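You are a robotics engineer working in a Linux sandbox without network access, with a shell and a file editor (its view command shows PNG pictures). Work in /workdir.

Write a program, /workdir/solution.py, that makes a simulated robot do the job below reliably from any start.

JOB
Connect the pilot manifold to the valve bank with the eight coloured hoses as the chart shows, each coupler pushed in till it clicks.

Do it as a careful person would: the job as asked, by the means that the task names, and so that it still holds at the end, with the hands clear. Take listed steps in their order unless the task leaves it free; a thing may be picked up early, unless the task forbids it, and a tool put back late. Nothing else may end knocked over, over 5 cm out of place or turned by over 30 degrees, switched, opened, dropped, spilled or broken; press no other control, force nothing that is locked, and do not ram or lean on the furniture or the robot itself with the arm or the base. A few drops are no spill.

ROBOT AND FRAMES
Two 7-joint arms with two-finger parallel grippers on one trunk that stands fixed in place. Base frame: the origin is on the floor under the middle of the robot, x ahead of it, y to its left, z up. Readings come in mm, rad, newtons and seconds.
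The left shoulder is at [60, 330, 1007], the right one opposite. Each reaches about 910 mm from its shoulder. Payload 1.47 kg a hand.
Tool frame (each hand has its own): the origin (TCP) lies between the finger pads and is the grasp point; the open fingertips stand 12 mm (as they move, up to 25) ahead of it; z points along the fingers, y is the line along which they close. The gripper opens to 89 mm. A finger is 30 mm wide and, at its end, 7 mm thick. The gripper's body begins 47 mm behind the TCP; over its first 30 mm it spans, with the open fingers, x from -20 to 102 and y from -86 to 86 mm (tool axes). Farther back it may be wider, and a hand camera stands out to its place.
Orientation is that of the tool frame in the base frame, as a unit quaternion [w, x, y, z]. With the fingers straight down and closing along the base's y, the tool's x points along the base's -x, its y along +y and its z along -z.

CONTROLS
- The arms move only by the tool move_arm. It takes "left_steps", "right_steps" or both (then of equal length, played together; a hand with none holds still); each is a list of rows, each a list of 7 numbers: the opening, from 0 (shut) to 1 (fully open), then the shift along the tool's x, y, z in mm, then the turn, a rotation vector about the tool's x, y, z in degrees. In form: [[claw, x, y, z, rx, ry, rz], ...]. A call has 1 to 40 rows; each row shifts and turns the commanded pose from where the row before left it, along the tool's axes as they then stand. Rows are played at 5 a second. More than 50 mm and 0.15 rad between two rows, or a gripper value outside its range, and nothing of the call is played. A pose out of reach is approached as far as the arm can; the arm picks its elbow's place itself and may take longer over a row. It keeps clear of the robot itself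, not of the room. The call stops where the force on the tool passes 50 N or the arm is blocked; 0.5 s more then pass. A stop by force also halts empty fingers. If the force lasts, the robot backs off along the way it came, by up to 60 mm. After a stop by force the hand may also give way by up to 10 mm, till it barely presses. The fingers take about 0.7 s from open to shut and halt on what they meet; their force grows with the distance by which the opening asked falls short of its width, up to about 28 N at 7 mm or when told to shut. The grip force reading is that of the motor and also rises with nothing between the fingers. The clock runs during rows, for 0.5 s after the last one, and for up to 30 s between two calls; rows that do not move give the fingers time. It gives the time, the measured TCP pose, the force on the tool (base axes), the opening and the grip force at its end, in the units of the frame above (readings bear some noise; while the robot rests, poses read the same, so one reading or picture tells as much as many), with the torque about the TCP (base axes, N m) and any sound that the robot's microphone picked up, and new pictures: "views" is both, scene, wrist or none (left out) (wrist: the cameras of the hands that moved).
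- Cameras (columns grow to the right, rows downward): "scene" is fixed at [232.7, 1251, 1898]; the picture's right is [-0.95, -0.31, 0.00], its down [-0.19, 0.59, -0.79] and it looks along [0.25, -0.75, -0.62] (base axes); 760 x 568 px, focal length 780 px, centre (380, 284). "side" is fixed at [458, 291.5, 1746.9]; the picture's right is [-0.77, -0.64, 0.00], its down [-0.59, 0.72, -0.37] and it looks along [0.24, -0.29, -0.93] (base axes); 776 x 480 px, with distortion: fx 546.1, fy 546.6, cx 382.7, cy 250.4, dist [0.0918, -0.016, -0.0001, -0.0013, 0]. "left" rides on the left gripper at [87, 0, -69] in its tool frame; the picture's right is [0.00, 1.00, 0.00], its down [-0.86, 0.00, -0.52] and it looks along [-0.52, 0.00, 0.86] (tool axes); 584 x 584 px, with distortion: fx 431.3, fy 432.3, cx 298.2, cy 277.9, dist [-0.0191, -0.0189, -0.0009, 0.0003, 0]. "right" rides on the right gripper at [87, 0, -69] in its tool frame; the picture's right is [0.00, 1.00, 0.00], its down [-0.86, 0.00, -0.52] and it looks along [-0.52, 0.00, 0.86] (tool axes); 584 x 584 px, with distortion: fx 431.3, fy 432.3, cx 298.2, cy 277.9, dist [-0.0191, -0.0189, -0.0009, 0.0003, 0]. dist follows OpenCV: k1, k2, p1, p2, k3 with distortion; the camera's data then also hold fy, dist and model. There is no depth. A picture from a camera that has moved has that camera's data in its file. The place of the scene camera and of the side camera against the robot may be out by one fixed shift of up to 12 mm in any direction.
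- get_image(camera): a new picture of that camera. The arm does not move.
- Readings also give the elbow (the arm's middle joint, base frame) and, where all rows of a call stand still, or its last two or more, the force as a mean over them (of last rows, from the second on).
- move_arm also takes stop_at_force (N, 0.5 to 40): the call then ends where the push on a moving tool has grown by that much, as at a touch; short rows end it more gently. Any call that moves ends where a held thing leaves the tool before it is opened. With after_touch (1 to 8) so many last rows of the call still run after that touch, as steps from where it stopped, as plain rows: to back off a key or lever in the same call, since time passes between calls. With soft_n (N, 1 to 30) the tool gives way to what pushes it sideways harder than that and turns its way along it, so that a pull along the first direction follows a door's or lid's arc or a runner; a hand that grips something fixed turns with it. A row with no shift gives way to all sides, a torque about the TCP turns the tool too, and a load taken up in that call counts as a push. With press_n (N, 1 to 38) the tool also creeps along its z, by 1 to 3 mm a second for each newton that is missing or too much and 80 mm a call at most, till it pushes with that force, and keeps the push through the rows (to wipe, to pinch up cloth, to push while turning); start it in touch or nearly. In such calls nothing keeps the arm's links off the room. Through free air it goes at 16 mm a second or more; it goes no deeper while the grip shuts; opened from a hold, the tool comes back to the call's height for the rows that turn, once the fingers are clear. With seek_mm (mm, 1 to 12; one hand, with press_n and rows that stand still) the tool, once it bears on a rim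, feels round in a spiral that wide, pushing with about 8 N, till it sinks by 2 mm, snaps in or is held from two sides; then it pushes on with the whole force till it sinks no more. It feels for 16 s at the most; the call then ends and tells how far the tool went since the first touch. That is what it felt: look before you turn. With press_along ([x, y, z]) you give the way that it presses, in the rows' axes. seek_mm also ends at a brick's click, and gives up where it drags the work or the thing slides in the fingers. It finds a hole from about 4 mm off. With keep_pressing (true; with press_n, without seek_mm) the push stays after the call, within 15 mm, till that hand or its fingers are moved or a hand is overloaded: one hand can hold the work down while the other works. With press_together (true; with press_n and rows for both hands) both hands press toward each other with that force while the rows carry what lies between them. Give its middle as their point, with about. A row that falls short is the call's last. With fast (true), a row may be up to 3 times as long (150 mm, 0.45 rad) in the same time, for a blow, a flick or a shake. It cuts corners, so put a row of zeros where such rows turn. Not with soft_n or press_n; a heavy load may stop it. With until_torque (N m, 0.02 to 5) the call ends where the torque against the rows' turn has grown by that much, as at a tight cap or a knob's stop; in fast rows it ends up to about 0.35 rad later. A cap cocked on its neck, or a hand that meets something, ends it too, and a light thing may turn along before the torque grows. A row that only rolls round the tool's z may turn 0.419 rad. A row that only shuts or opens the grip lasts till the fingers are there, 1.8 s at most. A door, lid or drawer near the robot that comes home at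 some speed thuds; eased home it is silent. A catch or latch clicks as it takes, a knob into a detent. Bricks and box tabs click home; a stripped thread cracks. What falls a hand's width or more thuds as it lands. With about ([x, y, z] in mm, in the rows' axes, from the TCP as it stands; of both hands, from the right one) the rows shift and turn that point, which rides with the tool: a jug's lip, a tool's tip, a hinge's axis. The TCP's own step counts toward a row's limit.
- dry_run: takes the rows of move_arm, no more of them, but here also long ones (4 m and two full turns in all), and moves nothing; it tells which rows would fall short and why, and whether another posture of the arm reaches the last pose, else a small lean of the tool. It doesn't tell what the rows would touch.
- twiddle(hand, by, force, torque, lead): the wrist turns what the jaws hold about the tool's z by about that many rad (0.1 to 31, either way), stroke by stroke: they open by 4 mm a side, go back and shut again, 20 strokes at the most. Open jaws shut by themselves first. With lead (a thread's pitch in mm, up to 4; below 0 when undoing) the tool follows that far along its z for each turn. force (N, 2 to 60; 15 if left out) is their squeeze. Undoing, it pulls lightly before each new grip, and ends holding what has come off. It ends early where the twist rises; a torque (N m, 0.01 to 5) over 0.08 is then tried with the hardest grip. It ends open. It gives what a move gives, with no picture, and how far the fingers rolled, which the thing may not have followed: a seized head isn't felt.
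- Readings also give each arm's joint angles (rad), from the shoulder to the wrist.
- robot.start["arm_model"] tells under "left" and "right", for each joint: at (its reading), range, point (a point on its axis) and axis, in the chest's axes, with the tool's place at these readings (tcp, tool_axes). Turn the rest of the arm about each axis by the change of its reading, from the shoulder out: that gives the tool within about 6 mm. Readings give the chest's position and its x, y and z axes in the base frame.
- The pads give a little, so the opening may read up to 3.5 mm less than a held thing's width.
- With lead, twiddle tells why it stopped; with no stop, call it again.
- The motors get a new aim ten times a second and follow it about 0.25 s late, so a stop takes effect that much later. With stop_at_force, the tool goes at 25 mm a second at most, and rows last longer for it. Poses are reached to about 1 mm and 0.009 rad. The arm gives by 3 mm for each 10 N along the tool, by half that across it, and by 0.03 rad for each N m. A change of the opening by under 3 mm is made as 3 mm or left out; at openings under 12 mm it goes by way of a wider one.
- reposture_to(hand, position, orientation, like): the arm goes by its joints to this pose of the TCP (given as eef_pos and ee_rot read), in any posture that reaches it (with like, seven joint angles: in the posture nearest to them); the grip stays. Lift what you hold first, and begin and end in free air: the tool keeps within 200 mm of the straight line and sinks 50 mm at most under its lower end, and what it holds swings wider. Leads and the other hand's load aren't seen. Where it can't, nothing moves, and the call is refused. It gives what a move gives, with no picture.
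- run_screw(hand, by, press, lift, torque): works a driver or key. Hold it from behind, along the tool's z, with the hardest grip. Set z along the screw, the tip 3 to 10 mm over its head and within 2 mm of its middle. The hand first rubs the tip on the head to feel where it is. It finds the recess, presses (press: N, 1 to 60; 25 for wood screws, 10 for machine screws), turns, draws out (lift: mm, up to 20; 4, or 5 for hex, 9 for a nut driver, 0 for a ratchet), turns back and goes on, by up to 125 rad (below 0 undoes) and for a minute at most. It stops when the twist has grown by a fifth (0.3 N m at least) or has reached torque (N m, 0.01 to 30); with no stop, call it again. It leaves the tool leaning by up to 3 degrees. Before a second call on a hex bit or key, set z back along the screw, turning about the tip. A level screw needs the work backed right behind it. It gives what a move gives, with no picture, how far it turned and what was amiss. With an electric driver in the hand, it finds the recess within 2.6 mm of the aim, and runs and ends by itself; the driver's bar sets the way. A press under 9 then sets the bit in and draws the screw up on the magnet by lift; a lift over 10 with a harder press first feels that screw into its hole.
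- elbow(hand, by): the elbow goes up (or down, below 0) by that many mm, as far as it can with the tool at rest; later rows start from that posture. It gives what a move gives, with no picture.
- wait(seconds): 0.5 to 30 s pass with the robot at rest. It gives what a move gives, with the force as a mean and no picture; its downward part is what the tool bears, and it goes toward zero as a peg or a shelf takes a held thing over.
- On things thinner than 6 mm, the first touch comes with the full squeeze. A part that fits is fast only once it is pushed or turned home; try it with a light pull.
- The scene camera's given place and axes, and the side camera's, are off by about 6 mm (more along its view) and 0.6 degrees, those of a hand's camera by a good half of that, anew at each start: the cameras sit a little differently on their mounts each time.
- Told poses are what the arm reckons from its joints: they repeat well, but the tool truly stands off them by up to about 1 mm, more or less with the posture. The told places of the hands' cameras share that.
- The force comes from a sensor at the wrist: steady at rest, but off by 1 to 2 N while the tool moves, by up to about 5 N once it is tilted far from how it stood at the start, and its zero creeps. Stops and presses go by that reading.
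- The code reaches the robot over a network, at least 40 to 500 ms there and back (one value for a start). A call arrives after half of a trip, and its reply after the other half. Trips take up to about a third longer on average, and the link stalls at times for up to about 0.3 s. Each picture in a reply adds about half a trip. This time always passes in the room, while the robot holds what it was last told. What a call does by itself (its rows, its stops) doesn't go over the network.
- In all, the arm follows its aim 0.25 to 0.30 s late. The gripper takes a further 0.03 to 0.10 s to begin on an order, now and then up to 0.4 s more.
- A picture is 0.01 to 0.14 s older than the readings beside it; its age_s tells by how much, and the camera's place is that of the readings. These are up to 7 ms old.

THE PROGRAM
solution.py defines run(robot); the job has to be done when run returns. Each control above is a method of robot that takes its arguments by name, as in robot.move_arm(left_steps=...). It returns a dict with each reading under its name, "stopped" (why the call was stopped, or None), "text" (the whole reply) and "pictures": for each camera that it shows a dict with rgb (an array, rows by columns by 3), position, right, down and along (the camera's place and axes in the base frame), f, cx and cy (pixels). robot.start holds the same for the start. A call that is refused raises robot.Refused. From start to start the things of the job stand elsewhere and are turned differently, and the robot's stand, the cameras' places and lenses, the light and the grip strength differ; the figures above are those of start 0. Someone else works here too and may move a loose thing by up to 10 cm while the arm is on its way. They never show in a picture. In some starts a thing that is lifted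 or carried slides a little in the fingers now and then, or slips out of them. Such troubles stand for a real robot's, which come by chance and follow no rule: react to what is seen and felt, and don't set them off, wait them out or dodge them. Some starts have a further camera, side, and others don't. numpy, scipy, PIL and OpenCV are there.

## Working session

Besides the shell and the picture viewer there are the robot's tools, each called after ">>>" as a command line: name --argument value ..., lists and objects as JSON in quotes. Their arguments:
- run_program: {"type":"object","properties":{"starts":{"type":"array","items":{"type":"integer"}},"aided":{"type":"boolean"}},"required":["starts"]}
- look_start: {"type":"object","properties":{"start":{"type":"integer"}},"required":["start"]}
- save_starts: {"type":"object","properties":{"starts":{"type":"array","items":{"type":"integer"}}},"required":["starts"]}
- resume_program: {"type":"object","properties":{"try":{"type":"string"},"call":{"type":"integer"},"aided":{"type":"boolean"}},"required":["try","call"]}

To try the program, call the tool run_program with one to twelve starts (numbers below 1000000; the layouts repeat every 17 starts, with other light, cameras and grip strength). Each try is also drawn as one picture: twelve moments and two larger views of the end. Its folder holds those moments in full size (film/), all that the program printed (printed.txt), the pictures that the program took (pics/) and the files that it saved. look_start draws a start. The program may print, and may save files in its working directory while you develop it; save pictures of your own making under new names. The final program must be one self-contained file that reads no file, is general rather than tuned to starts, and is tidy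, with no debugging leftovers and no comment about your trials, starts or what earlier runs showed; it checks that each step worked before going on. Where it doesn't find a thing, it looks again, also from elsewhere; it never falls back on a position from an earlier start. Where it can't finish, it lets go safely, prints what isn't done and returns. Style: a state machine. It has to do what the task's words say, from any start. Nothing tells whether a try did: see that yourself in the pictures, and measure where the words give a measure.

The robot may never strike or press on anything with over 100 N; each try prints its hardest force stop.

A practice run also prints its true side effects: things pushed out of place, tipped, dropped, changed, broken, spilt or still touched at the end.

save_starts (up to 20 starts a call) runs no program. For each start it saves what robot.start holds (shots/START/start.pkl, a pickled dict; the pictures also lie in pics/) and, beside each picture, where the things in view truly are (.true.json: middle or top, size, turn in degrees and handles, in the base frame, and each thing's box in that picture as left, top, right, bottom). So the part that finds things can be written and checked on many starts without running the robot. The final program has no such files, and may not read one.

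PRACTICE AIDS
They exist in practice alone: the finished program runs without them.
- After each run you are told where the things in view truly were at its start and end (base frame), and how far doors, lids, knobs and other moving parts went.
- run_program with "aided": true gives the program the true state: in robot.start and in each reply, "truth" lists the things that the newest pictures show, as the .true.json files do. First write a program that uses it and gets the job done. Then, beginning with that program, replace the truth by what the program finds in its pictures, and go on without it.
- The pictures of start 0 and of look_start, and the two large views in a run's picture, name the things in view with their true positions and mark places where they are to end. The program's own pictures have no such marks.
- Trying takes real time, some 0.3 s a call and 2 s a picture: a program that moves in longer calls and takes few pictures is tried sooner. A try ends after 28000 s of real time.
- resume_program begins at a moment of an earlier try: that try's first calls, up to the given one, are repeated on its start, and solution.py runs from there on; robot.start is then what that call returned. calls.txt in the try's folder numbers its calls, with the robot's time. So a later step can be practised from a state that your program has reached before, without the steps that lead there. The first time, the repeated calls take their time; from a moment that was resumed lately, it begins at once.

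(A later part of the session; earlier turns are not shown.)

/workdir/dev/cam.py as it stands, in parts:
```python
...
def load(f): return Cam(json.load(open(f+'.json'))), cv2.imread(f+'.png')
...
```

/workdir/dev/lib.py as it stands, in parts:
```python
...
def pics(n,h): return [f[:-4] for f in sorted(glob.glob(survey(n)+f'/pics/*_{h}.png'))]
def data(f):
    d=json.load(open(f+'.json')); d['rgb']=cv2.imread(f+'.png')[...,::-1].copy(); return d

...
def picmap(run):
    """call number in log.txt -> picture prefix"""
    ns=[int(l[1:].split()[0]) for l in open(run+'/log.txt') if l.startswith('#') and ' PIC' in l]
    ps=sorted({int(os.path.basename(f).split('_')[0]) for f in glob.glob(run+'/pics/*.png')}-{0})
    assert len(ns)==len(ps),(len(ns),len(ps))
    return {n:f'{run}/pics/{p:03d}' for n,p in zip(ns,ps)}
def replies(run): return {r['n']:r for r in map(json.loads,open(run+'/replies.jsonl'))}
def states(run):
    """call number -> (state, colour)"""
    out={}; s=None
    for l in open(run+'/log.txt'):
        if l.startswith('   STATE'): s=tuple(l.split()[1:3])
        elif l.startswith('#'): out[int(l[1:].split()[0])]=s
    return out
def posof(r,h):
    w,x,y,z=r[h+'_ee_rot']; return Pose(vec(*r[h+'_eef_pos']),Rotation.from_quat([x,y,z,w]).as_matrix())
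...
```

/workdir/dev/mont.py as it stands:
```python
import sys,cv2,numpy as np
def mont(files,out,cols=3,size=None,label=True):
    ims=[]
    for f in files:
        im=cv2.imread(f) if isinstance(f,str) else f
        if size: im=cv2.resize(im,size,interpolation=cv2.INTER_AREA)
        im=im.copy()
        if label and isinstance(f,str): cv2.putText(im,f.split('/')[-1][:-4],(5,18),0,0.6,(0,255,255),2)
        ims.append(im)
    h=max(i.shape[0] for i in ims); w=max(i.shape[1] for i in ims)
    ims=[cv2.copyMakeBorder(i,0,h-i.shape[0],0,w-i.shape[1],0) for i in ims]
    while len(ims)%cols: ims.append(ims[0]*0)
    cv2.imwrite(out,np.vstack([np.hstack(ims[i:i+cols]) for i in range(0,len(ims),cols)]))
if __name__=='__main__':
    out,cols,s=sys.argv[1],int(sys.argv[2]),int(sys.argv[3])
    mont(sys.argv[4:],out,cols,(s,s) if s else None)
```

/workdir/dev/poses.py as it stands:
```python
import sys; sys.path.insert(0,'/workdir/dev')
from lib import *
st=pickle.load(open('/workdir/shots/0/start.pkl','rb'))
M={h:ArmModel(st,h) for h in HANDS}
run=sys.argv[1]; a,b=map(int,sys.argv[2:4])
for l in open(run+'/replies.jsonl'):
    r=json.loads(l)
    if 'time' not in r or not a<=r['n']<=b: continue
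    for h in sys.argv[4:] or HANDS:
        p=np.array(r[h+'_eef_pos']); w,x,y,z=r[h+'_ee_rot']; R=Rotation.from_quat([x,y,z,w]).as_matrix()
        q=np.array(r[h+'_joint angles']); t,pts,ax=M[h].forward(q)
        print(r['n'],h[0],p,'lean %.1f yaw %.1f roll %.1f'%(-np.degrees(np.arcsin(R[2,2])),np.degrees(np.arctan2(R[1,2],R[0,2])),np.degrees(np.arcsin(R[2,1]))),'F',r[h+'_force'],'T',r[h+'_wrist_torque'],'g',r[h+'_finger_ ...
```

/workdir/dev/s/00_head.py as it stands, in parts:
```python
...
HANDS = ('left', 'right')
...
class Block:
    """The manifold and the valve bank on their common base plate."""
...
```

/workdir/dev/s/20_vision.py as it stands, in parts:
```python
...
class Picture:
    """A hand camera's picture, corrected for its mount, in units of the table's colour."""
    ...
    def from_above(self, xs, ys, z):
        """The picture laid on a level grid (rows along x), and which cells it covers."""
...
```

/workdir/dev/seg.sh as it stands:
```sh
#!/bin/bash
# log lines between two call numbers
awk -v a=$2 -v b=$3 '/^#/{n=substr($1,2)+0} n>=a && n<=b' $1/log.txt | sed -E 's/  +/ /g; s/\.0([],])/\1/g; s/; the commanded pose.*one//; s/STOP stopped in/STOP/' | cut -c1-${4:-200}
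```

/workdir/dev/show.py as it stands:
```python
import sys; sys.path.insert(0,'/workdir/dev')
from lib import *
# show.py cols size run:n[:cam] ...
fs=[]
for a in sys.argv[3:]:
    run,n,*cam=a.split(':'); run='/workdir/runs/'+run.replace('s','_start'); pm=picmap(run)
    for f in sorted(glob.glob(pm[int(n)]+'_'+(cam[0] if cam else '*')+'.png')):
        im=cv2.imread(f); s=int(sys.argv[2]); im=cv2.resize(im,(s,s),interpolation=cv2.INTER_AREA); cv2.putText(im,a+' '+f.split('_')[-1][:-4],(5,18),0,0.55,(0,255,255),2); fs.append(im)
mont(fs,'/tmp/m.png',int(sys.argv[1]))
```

View /tmp/m.png

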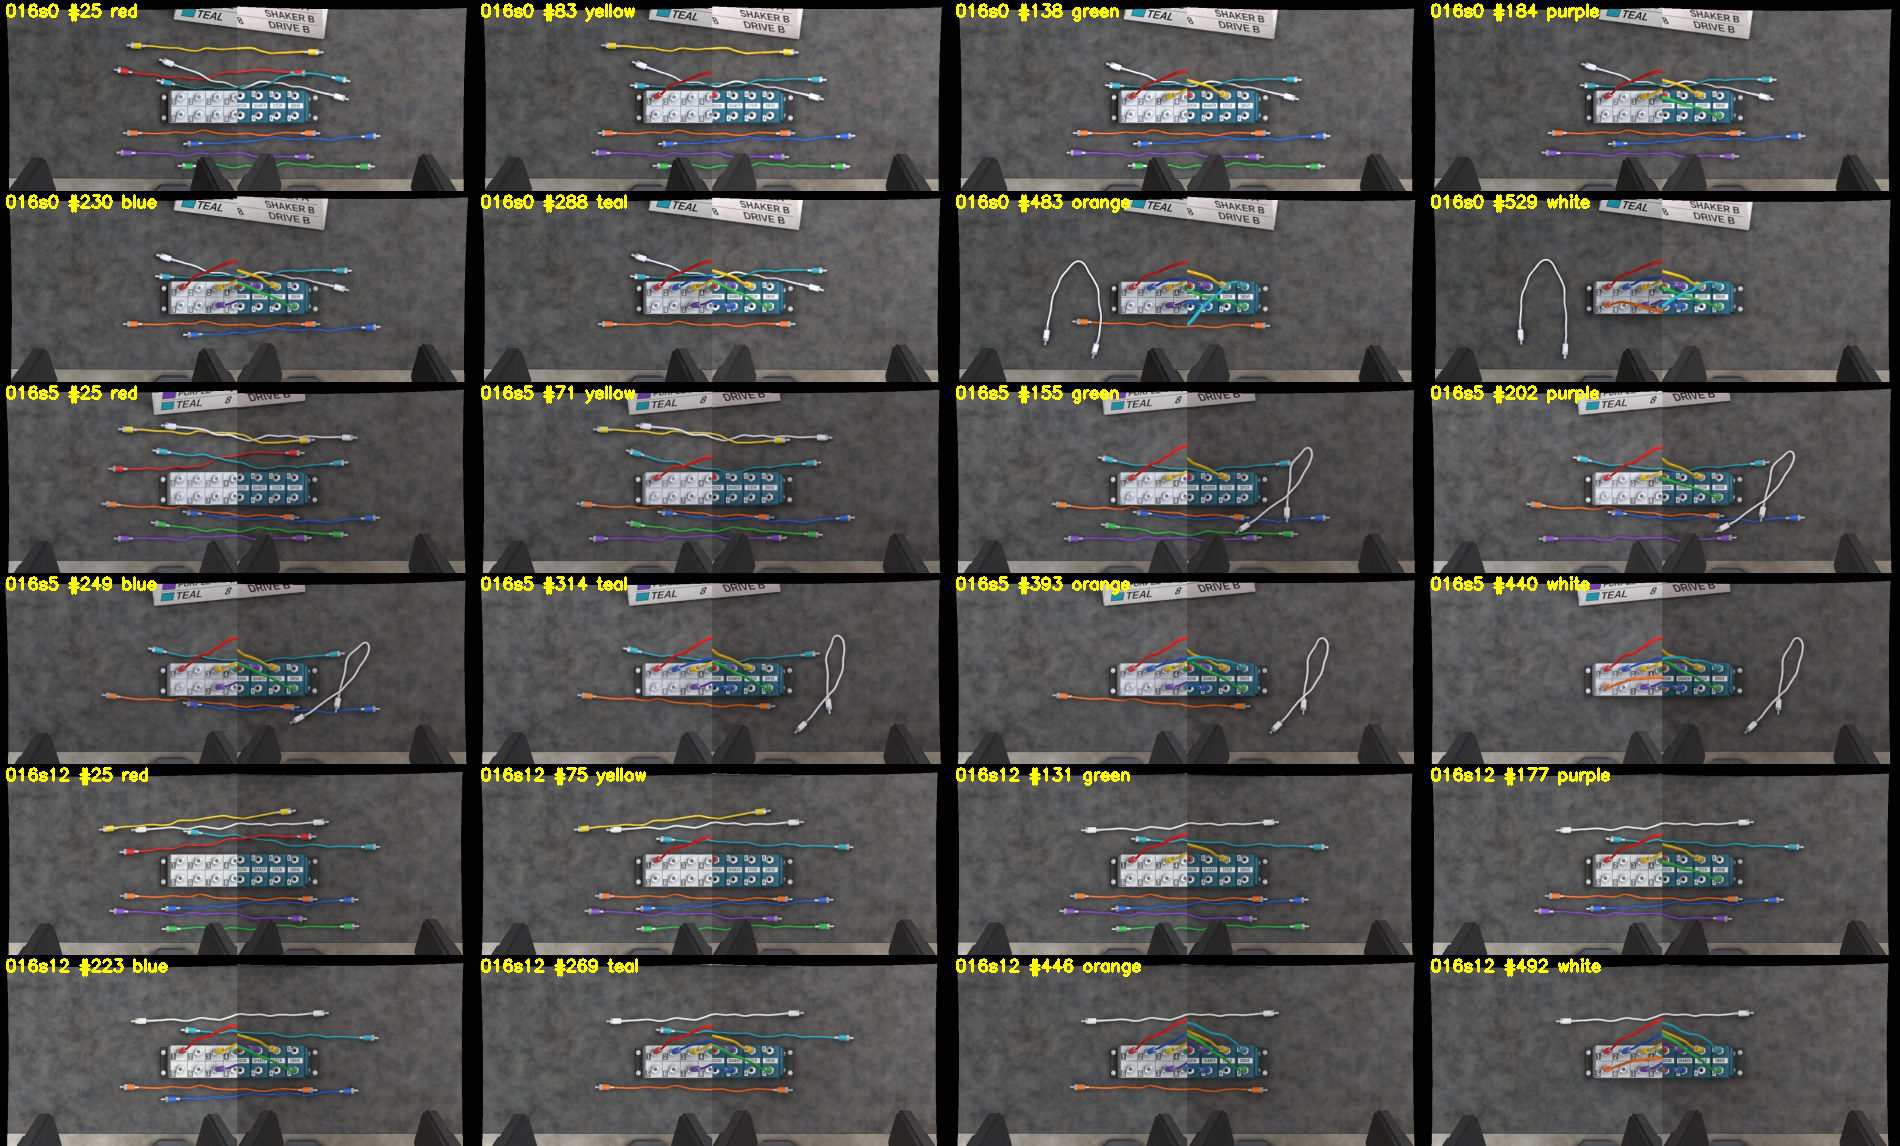

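```bash
cd /workdir && grep -n -E 'PIC' runs/016_start5/log.txt | sed -n '14,24p' | cut -c1-50 | tr '\n' ' '; cat > /tmp/a.py <<'EOF'
import sys; sys.path.insert(0,'/workdir/dev')
from lib import *
ims=[]
def top(run,n,x0,x1,y0,y1,k=3):
    pm=picmap(run); b,mounts,grey=pickle.load(open(run+'/cal.pkl','rb')); block=Block(*b)
    P=[Picture(data(pm[n]+'_'+h),mounts[h],grey[h]) for h in HANDS]
    xs,ys=np.arange(x0,x1,1/k),np.arange(y0,y1,1/k)
    (l,sl),(r,sr)=[p.from_above(xs,ys,block.table+5) for p in P]
    im=np.where((ys>0)[None,:,None],l*sl[...,None],r*sr[...,None])
    return np.clip(im[::-1,::-1,::-1]*80,0,255).astype(np.uint8)
a=top('runs/016_start0',7,740,900,-330,330,2.4); b=top('runs/016_start5',7,740,900,-330,330,2.4)
pm0=picmap('runs/016_start0'); pm5=picmap('runs/016_start5'); st=states('runs/016_start5')
c=[n for n in pm5 if st[n]==('catch','yellow')][:2]
row=np.hstack([cv2.resize(cv2.imread(f),(396,396),interpolation=cv2.INTER_AREA) for f in [pm0[315]+'_left.png',pm0[316]+'_left.png']+[glob.glob(pm5[n]+'_*.png')[0] for n in c]])
cv2.imwrite('/tmp/m.png',np.vstack([a[:,:1584],b[:,:1584],row]))
EOF
python3 /tmp/a.py
```

```text
71:#50 move t=101.0 | l [700.7 179.5 856.3] F[-0.4 74:#51 move t=102.4 | l [699.5 180.6 828.1] F[ 0.  93:#64 move t=122.7 | l [559.9 338.7 949.2] F[-0.1 102:#71 move t=134.2 | l [ 620.6  300.3 1129.6] F[ 107:#72 move t=139.2 | l [863.3 308.1 817.5] F[ 0. 122:#80 move t=154.0 | l [ 621.   300.3 1129.6] F[ 127:#81 move t=159.1 | l [715.2 451.7 815.5] F[0.7 145:#93 get_ t= PIC [603.0, 344.0, 1325.0]y0.0t112 146:#94 get_ t= PIC [603.0, 344.0, 1325.0]y0.0t112 147:#95 get_ t= PIC [603.0, 344.0, 1325.0]y0.0t112 149:#96 move t=193.3 | r [533.8 221.6 850.1] F[0.1 
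```

View /tmp/m.png

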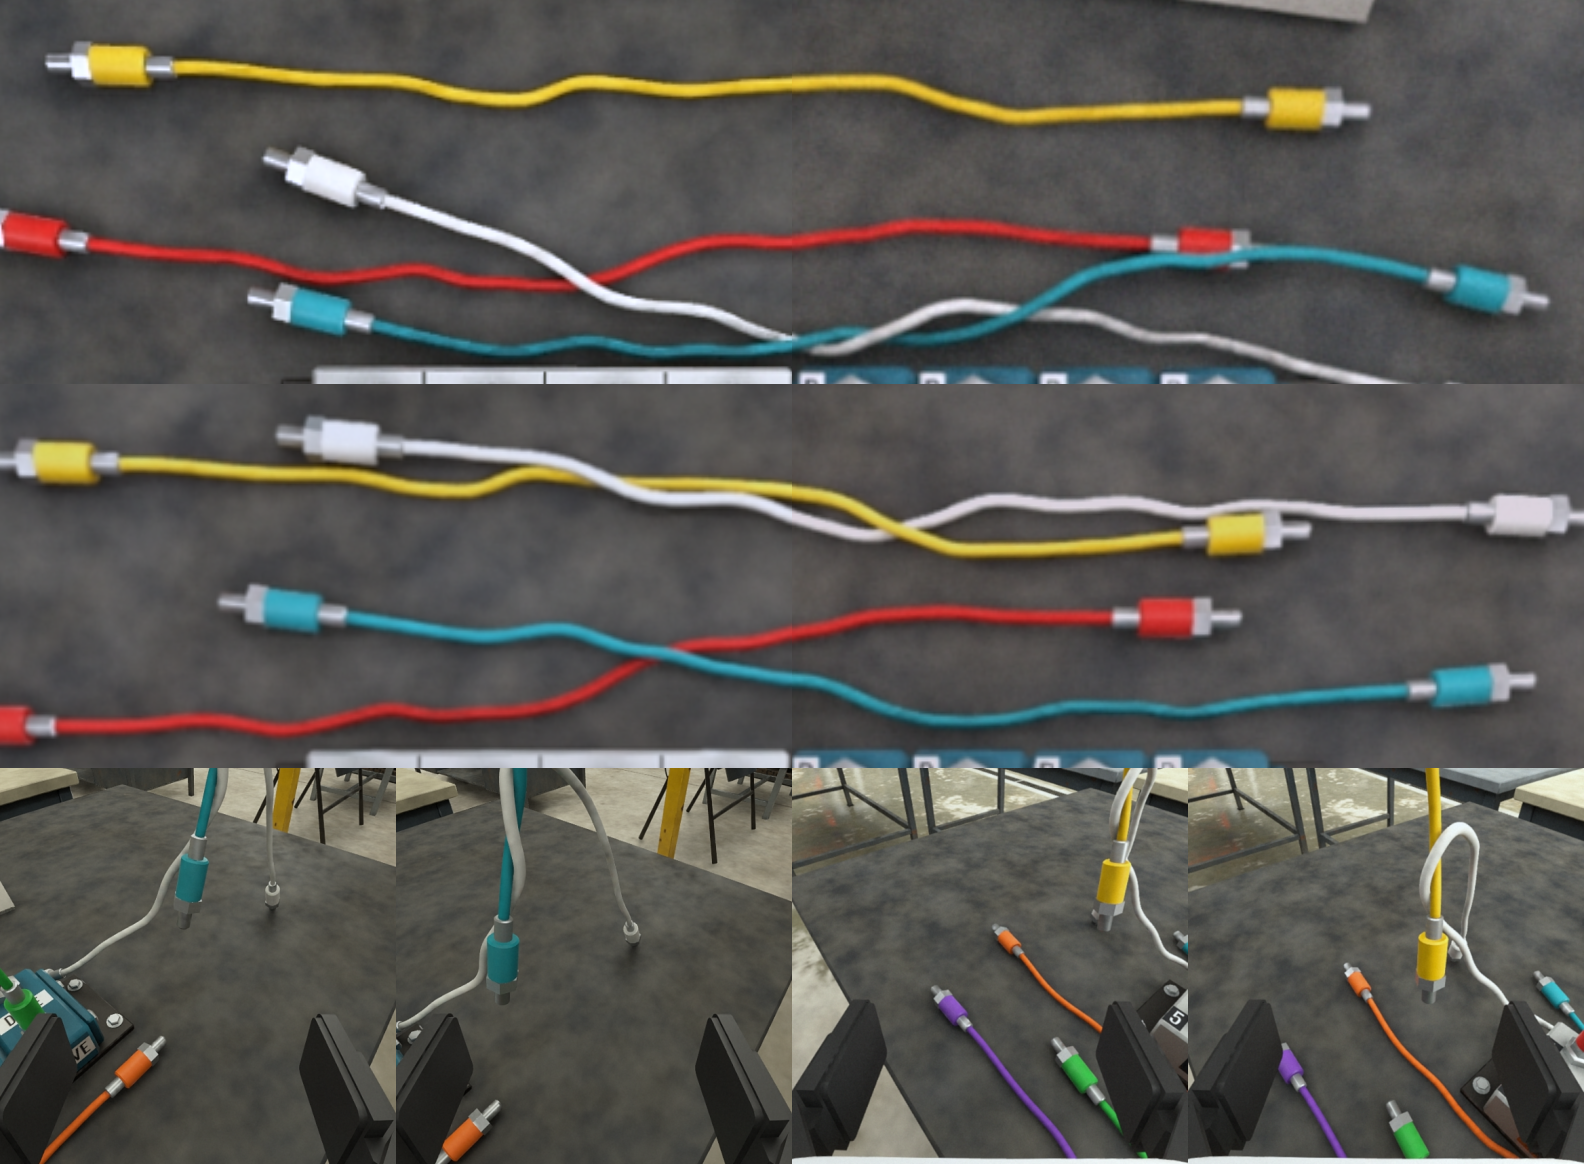

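```bash
cd /workdir && cat > /tmp/a.py <<'EOF'
import sys; sys.path.insert(0,'/workdir/dev')
from lib import *
cal=pickle.load(open('tmp/cal.pkl','rb'))
ims=[]
for n in range(17):
    b,mounts,grey=cal[n]; block=b if hasattr(b,'table') else Block(*b)
    P=[Picture(data(pics(n,h)[1]),mounts[h],grey[h]) for h in HANDS]
    k=1.35
    xs,ys=np.r_[np.arange(520,660,1/k),np.arange(745,915,1/k)],np.arange(-340,340,1/k)
    (l,sl),(r,sr)=[p.from_above(xs,ys,block.table+5) for p in P]
    im=np.where((ys>0)[None,:,None],l*sl[...,None],r*sr[...,None])
    im=np.clip(im[::-1,::-1,::-1]*80,0,255).astype(np.uint8).copy(); cv2.putText(im,str(n),(5,22),0,0.8,(0,255,255),2); im[-3:]=255; ims.append(im)
mont([i[:230] for i in ims],'/tmp/m.png',2)
mont([i[228:] for i in ims],'/tmp/m2.png',2)
EOF
python3 /tmp/a.py; ls runs/011_start1/pics | head -8; grep hanging runs/016_start5/log.txt | head -3
```

```text
000_left.json
000_left.png
000_right.json
000_right.png
000_scene.json
000_scene.png
000_side.json
000_side.png
   hanging [610.2 275.3 852. ] [-2.1 -2.1 57.2] 0.47
   hanging [649.3 253.2 858.8] [ 6.5 10.4 56. ] 0.52
   hanging [614.5 292.7 851.5] [-0.4 -3.6 57.2] 0.48
```

View /tmp/m.png

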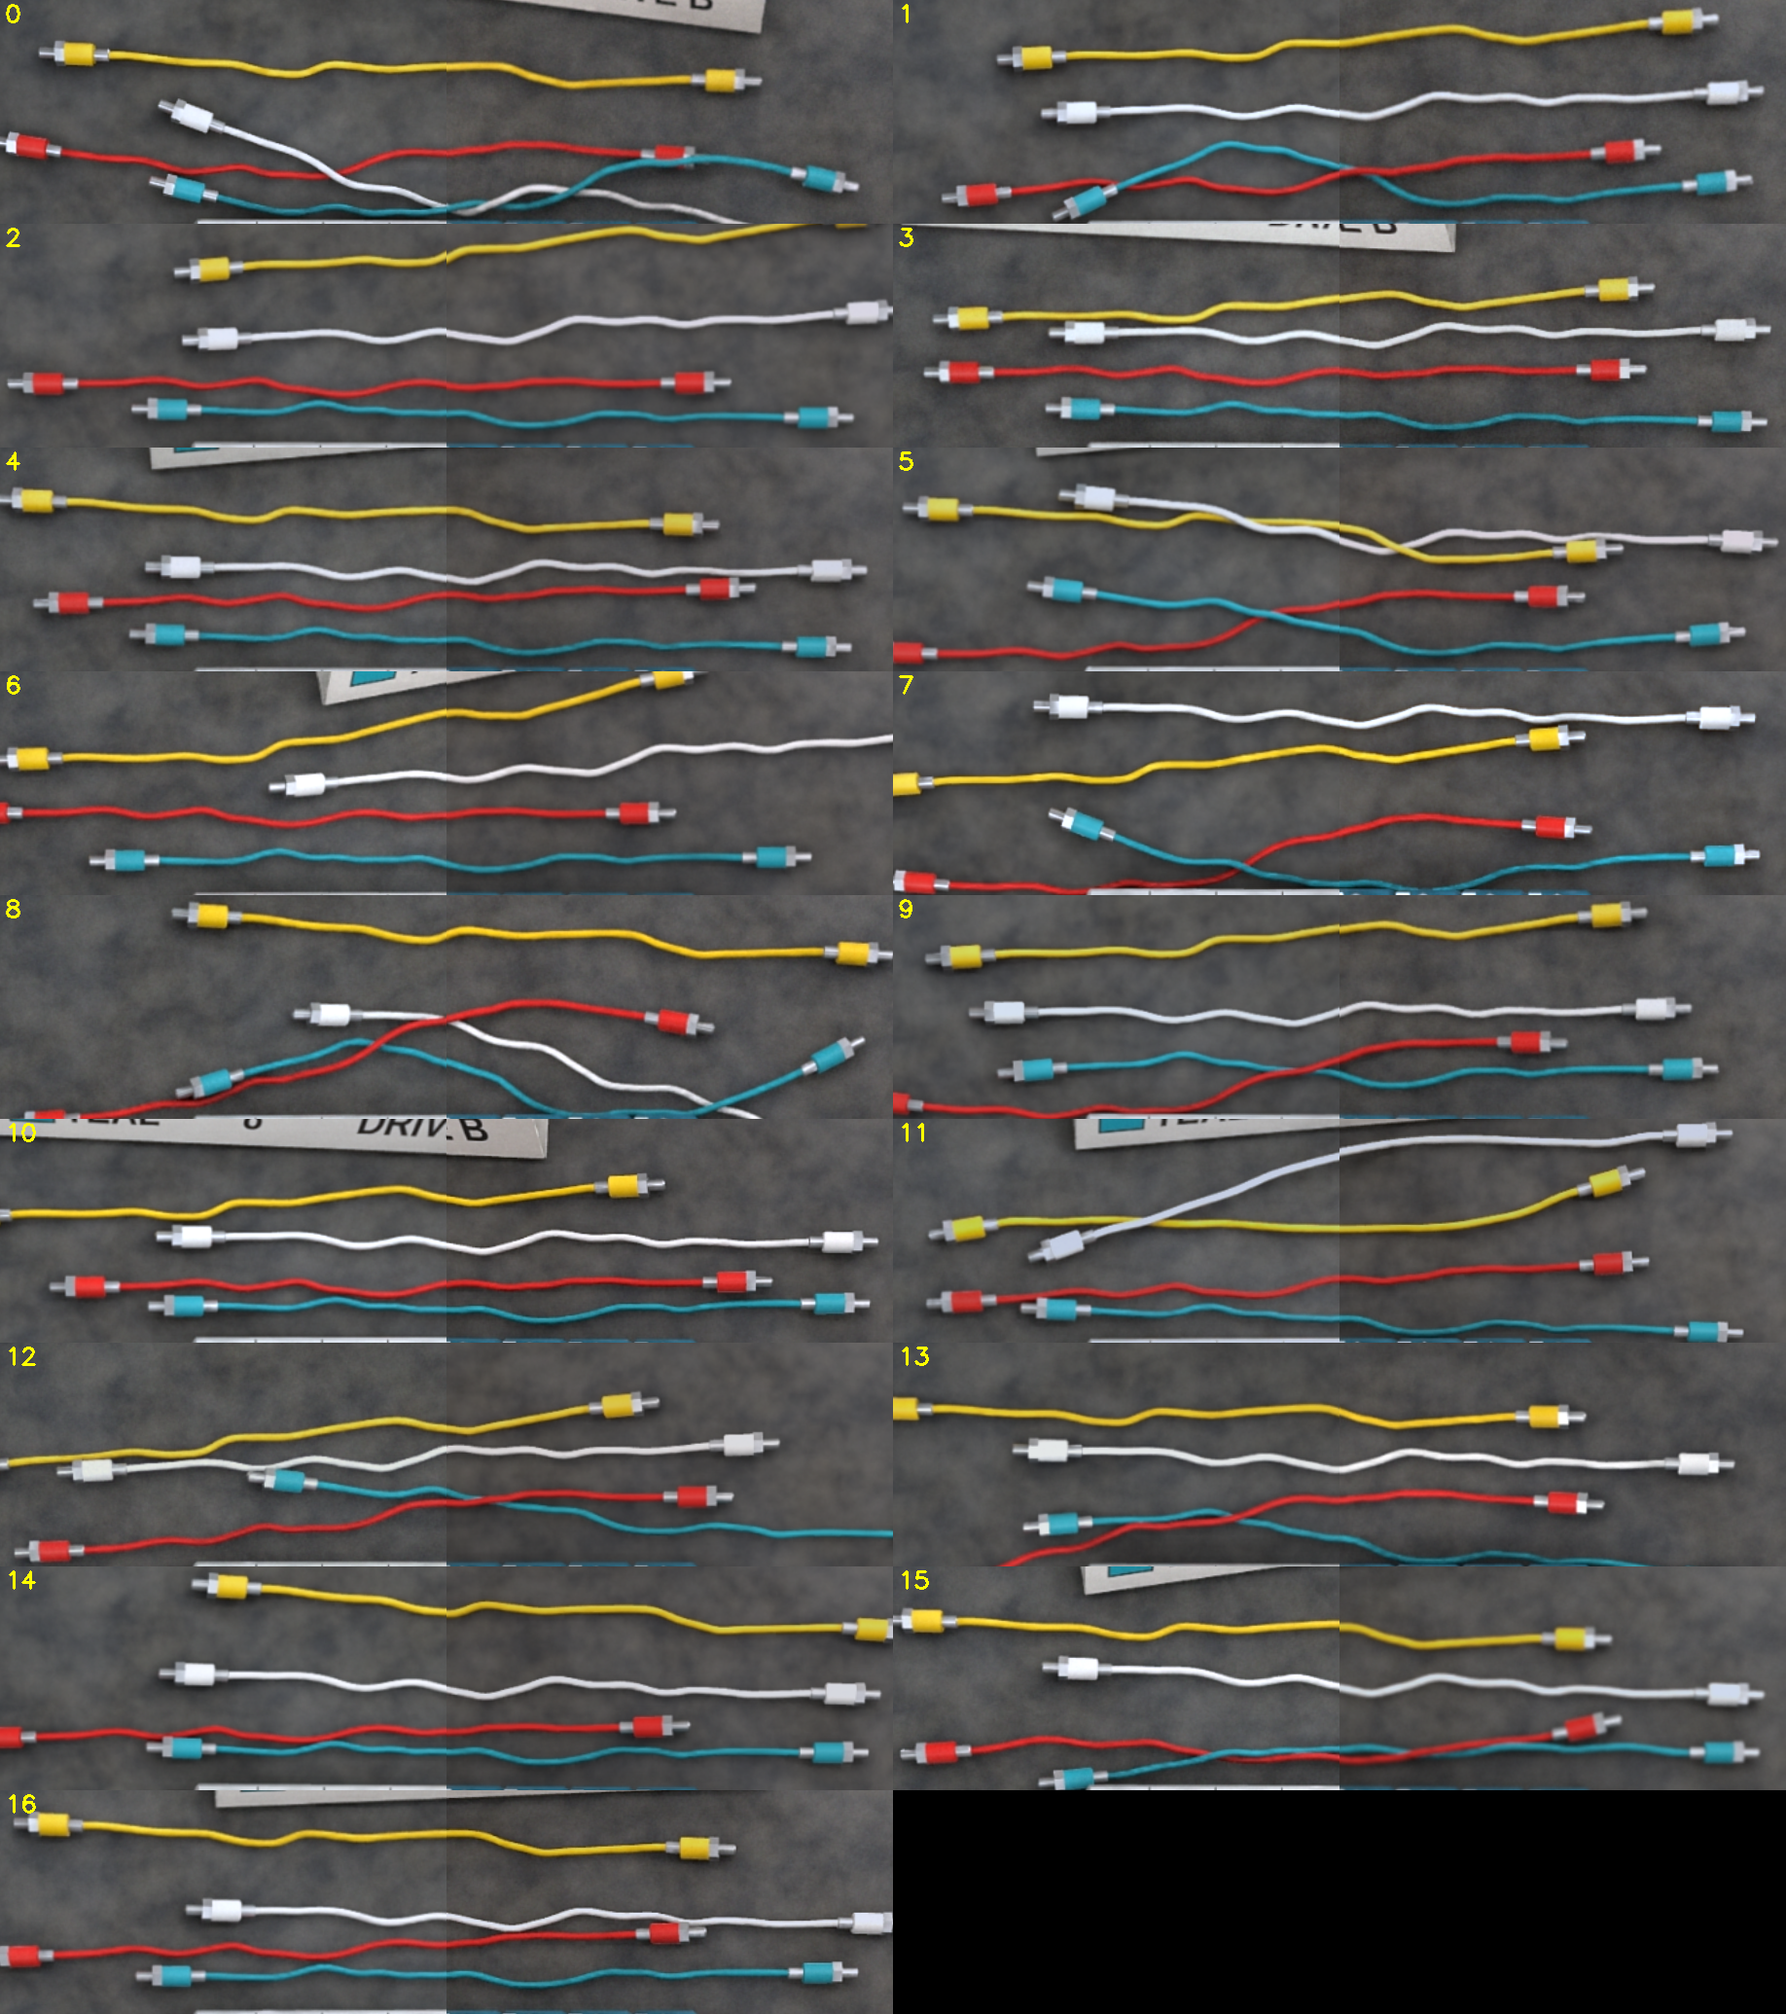

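```bash
cd /workdir && dev/seg.sh runs/016_start12 283 350 150 | grep -v -E 'STATE (recover|next)' | sed -E 's/ F\[[^]]*\]//g' | cut -c1-140 | awk '!/get_/'; python3 dev/show.py 5 320 016s12:346 016s12:347 016s12:348 016s12:349 016s12:367 016s5:491 016s5:492 016s5:493 016s5:494 016s5:512
```

```text
 STATE catch teal
#285 move t=574.7 | l [ 568.3 -192.8 850.9] g88.4 PIC 
#286 move t=576.0 | l [ 559.5 -251.5 871.6] g88.4 PIC 
 hanging [ 606.7 -276.8 861.7] [-5.3 1.8 57. ] 0.32
#287 move t=577.8 | l [ 595.7 -263.7 870.5] g88.4
#288 move t=579.2 | l [ 595.8 -263.5 870.9] g15.6
 STATE bring teal
#289 move t=582.3 | l [540.2 64.7 900.7] g15.2 | r [ 568.5 -139.7 1171. ] g16.4
#290 repo t=583.7 | r [ 564. -143.3 1080.5] g16.4
#291 repo t=585.0 | r [ 559.2 -146.2 991.2] g16.4
#292 repo t=587.0 HEARD thud | r [ 554.6 -150.2 900.9] g3.6
 TROUBLE the coupler slipped in the right hand
#293 move t=588.1 | r [ 554.7 -150.2 900.9] g33.6
#294 move t=590.5 | r [ 560.2 -340.2 949.8] g33.6
#295 move t=593.9 HEARD thud | l [560.4 340. 950.5] g14.4
#296 repo t=596.6 | l [ 580. 384.3 1040.4] g14.4
 TROUBLE reposture_to was refused: it found no way there; nothing moved
#297 move t=597.5 | r [ 560.3 -340.3 950.1] g34.0
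#298 move t=598.9 | r [ 560.1 -340.1 950.4] g34.0
 TROUBLE reposture_to was refused: it found no way there; nothing moved
#299 move t=599.8 | r [ 560.2 -339.9 950.1] g34.0
#300 move t=601.3 | r [ 560.1 -340.3 950.9] g34.0
#301 move t=603.9 | l [560.1 342.7 950.7] g14.4
#302 repo t=606.8 | l [ 579.6 385.5 1040.9] g14.4
#303 repo t=608.5 | l [ 600.3 428.1 1131.1] g14.4
#304 repo t=610.0 | l [ 620.3 469.9 1220.8] g14.4
 STATE hang teal
#305 move t=613.4 | r [538.1 190.7 863.5] g88.8
#306 move t=614.6 | l [ 620. 470.2 1232.3] g14.4
#307 move t=623.0 | l [ 620.5 470.7 1256.9] g14.4
#308 move t=628.0 | l [ 586. 329.8 1330.2] g14.4
 STATE catch teal
#312 move t=629.3 | r [534.3 220.6 851.1] g88.8 PIC 
#313 move t=630.6 | r [594.3 222.6 871.9] g88.8 PIC 
 hanging [644.6 319.5 847.7] [ 1.6 -1.6 57.3] 0.36
#314 move t=633.0 | r [634.1 307.6 857.9] g88.8
#315 move t=634.6 | r [633.9 307.7 858.3] g16.0
 STATE bring teal
#316 move t=638.0 | l [ 569.1 139.5 1170.9] g14.4 | r [540.2 -64.8 900.7] g16.0
#317 repo t=639.3 | l [ 564.2 143.3 1080.6] g14.4
#318 repo t=640.7 | l [559.4 147.1 990.8] g14.4
#319 repo t=642.6 | l [555. 150.6 900.7] g14.4
 STATE gauge teal
#320 move t=644.0 | l [540.5 64.6 899.6] g14.4 | r [540.1 -65. 900.6] g16.0 PIC 
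 held left [-6.1 0. 17.3] -41.0 0.15 world [550.4 53. 889.4]
 held right [-4.9 -0. 16.8] 6.36 0.11 world [549.8 -53.4 891.8]
 TROUBLE a coupler sits askew in the fingers
#321 move t=645.6 HEARD thud | l [540.4 64.8 899.6] g34.4
#322 move t=648.6 | l [560.6 340.2 951.5] g34.4
#323 move t=652.2 | r [ 559.7 -339.1 950.4] g16.0
#324 repo t=654.9 | r [ 579.9 -382. 1040.5] g16.0
 TROUBLE reposture_to was refused: it found no way there; nothing moved
#325 move t=655.7 | l [560.4 340.2 950.8] g34.4
#326 move t=657.0 | l [560.6 339.4 951. ] g34.4
 TROUBLE reposture_to was refused: it found no way there; nothing moved
#327 move t=657.9 | l [560. 340.2 951. ] g34.4
#328 move t=659.3 | l [560.2 339.8 950.3] g34.4
 TROUBLE reposture_to was refused: it found no way there; nothing moved
#329 move t=660.2 | l [560. 339.7 950.5] g34.4
#330 move t=661.6 | l [560. 339.9 950.5] g34.4
 TROUBLE reposture_to was refused: it found no way there; nothing moved
#331 move t=662.5 | l [559.9 339.8 950.4] g34.4
#332 move t=663.8 | l [560.2 340.1 950.8] g34.4
 TROUBLE reposture_to was refused: it found no way there; nothing moved
#333 move t=664.7 | l [560.1 340. 950.7] g34.4
#334 move t=666.0 | l [559.7 340.2 950.2] g34.4
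#335 repo t=669.4 | r [ 592.8 -412. 1100.9] g16.0
#336 repo t=671.2 | r [ 606.3 -440.8 1160.2] g16.0
#337 repo t=672.7 | r [ 620.3 -470.7 1221. ] g16.0
 STATE hang teal
#338 repo t=674.1 | l [553.1 276.6 944. ] g34.4
#339 repo t=675.4 | l [546.4 213.2 937.4] g34.4
#340 repo t=676.8 | l [539.5 150.8 930.3] g34.4
#341 move t=679.4 | l [ 539. -192.8 867.4] g88.8
#342 move t=680.8 | r [ 620.1 -470.1 1233. ] g16.0
#343 move t=689.0 | r [ 620.5 -470.5 1256.3] g16.0
#344 move t=694.0 | r [ 584.7 -329.8 1329.9] g16.0
 STATE catch teal
#348 move t=695.4 | l [ 568.4 -192.2 851. ] g88.8 PIC 
#349 move t=696.6 | l [ 559.7 -251.6 871.6] g88.8 PIC 
 hanging [ 611.1 -285.6 858.2] [ 6.3 -4.7 56.8] -0.02
 TROUBLE the free coupler does not hang still before the hand
#350 move t=698.2 | l [ 560.1 -251.3 871.9] g34.4
```

View /tmp/m.png

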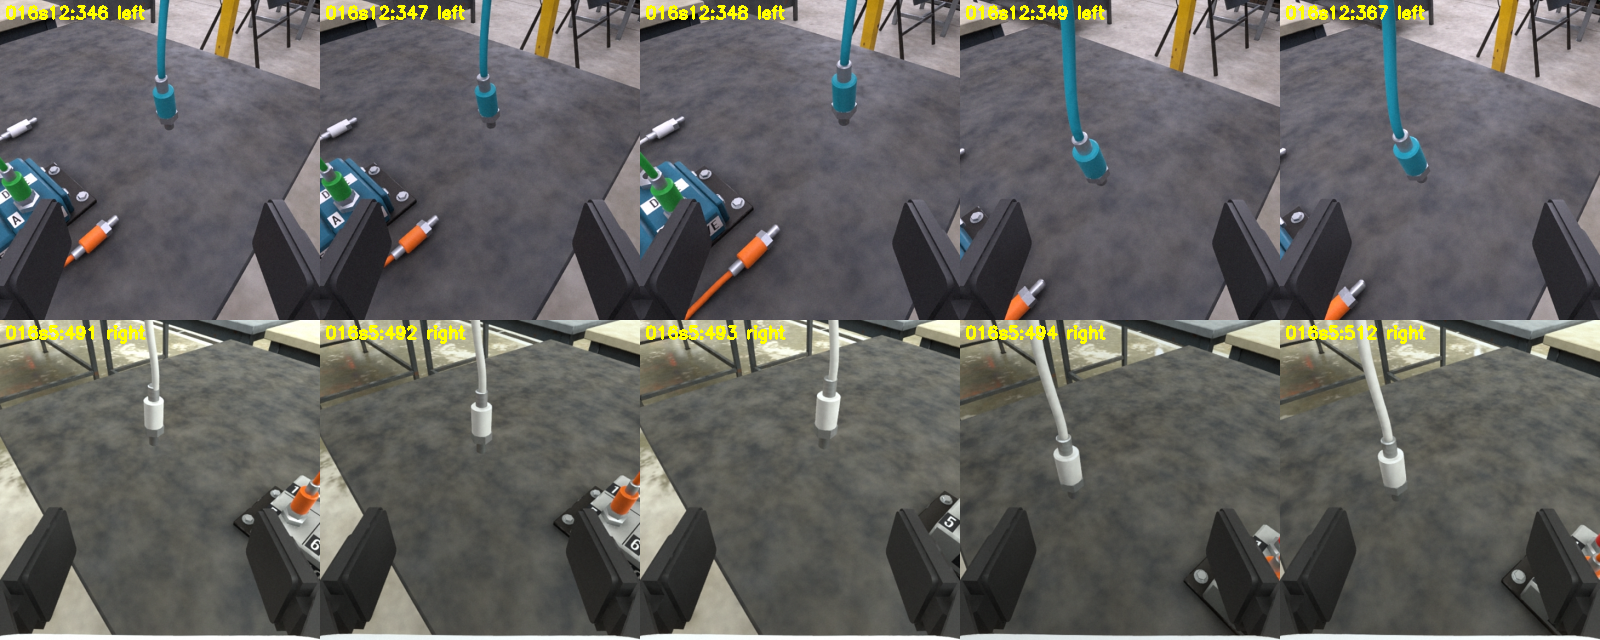

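```bash
cd /workdir; python3 dev/poses.py runs/016_start12 294 304 left | cut -c1-110;  python3 - <<'EOF'
import sys; sys.path.insert(0,'/workdir/dev')
from lib import *
for s,ns,h in ((12,(295,296,301,302,303,304),'left'),(12,(323,324,335,336,337),'right'),(0,(326,327,328,329),'right'),(0,(597,598,599,600),'left'),(0,(597,598,599,600),'right'),(5,(475,476,477),'right'),(5,(475,476,477),'left')):
    R=replies(f'runs/016_start{s}')
    for n in ns:
        if 'time' in R[n]: print(s,n,h,posof(R[n],h).at,np.array(R[n][h+'_joint angles']))
EOF
```

```text
294 l [540.4  63.8 900.3] lean 13.8 yaw -50.1 roll -0.1 F [1.1, -1.5, -1.2] T [-0.07, -0.02, -0.11] g 14.4 wri
295 l [560.4 340.  950.5] lean 14.0 yaw -50.1 roll -0.1 F [0.9, -0.1, -1.3] T [-0.1, -0.02, -0.09] g 14.4 wris
296 l [ 580.   384.3 1040.4] lean 41.2 yaw -13.3 roll -43.5 F [0.6, -0.1, -0.7] T [0.01, 0.04, -0.01] g 14.4 w
297 l [ 580.   384.  1040.1] lean 41.2 yaw -13.4 roll -43.4 F [0.7, 0.0, -0.6] T [0.0, 0.07, -0.02] g 14.4 wri
298 l [ 580.4  383.6 1040.8] lean 41.3 yaw -13.4 roll -43.4 F [0.7, -0.3, -0.9] T [0.0, 0.04, 0.01] g 14.4 wri
299 l [ 580.4  383.4 1040.5] lean 41.2 yaw -13.4 roll -43.4 F [0.9, -0.1, -1.1] T [-0.02, 0.02, -0.02] g 14.4 
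300 l [ 580.6  383.5 1040.2] lean 41.2 yaw -13.4 roll -43.4 F [1.0, -0.1, -1.2] T [-0.02, 0.03, -0.03] g 14.4 
301 l [560.1 342.7 950.7] lean 41.4 yaw -13.2 roll -43.3 F [1.0, 1.3, -0.5] T [-0.11, 0.06, -0.1] g 14.4 wrist
302 l [ 579.6  385.5 1040.9] lean 28.0 yaw 28.7 roll -40.4 F [0.7, -0.7, -0.7] T [0.06, 0.03, 0.13] g 14.4 wri
303 l [ 600.3  428.1 1131.1] lean 25.4 yaw 23.5 roll -51.4 F [1.1, -0.2, -0.4] T [0.0, 0.08, 0.09] g 14.4 wris
304 l [ 620.3  469.9 1220.8] lean 20.3 yaw 25.2 roll -54.3 F [0.8, -0.1, -0.5] T [-0.01, 0.05, 0.05] g 14.4 wr
12 295 left [560.4 340.  950.5] [-1.86  1.74  1.47  2.43 -0.99  0.43 -0.8 ]
12 296 left [ 580.   384.3 1040.4] [-2.01  0.78  1.88  2.39 -1.08  0.35 -0.82]
12 301 left [560.1 342.7 950.7] [-1.95  0.17  1.61  2.5  -1.33 -0.3  -0.35]
12 302 left [ 579.6  385.5 1040.9] [-1.32 -0.61  1.03  2.44 -1.29 -0.14 -0.53]
12 303 left [ 600.3  428.1 1131.1] [-0.69 -0.31  0.38  2.3  -1.26  0.03 -0.7 ]
12 304 left [ 620.3  469.9 1220.8] [-0.1  -0.26 -0.18  2.11 -1.21  0.18 -0.88]
12 323 right [ 559.7 -339.1  950.4] [-1.86  1.71  1.46  2.44 -0.95  0.4  -0.82]
12 324 right [ 579.9 -382.  1040.5] [-2.02  0.75  1.89  2.4  -1.05  0.33 -0.83]
12 335 right [ 592.8 -412.  1100.9] [-1.49 -1.05  1.3   2.33 -1.11  0.28 -0.84]
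12 336 right [ 606.3 -440.8 1160.2] [-0.71 -0.32  0.47  2.23 -1.19  0.24 -0.84]
12 337 right [ 620.3 -470.7 1221. ] [-0.1  -0.26 -0.18  2.11 -1.2   0.18 -0.89]
0 326 right [ 560.8 -340.   949.9] [-1.86  1.69  1.46  2.44 -0.93  0.39 -0.83]
0 327 right [ 580.5 -383.6 1039.3] [-2.02  0.74  1.89  2.39 -1.04  0.33 -0.84]
0 328 right [ 600.3 -427.  1130.2] [-0.62 -0.31  0.42  2.28 -1.14  0.26 -0.84]
0 329 right [ 619.9 -470.3 1220.2] [-0.1  -0.26 -0.18  2.11 -1.19  0.19 -0.9 ]
0 597 left [ 569.2 -192.   851.2] [ 0.13  1.27  0.94  1.8  -0.03 -0.89 -0.9 ]
0 598 left [ 559.5 -252.8  871.3] [ 0.31  1.27  0.95  1.62  0.11 -0.84 -0.97]
0 599 left [ 559.5 -252.6  871.2] [ 0.31  1.27  0.94  1.62  0.11 -0.85 -0.97]
0 600 left [560.3 340.4 949.4] [-1.86  1.67  1.45  2.45 -0.9   0.37 -0.87]
0 597 right [ 666.1 -395.4 1221.8] [-1.47 -0.5   1.29  1.98  1.52  0.13  3.07]
0 598 right [ 666.  -395.6 1221.8] [-1.47 -0.5   1.29  1.98  1.52  0.13  3.07]
0 599 right [ 666.  -395.4 1221.8] [-1.47 -0.5   1.29  1.98  1.52  0.13  3.07]
0 600 right [ 666.1 -395.4 1221.8] [-1.47 -0.5   1.29  1.98  1.52  0.13  3.07]
5 475 right [ 585.  -330.7 1329.9] [ 1.04  1.6  -2.63  1.9   1.71  1.46 -2.43]
5 476 right [ 568.  -140.7 1170.3] [ 1.61  1.75 -2.35  2.12  1.66  1.37 -1.7 ]
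5 477 right [ 563.9 -144.6 1079.8] [ 2.06  1.28 -1.84  2.26  0.96  0.54 -1.37]
5 475 left [ 591.7 -265.   875.9] [ 0.32  1.4   0.98  1.43 -0.07 -0.79 -0.88]
5 476 left [541.8  64.4 899.5] [-0.75  0.99  1.03  2.54 -0.48 -0.84 -0.73]
5 477 left [541.7  64.5 899.6] [-0.75  0.99  1.03  2.54 -0.48 -0.84 -0.73]
```

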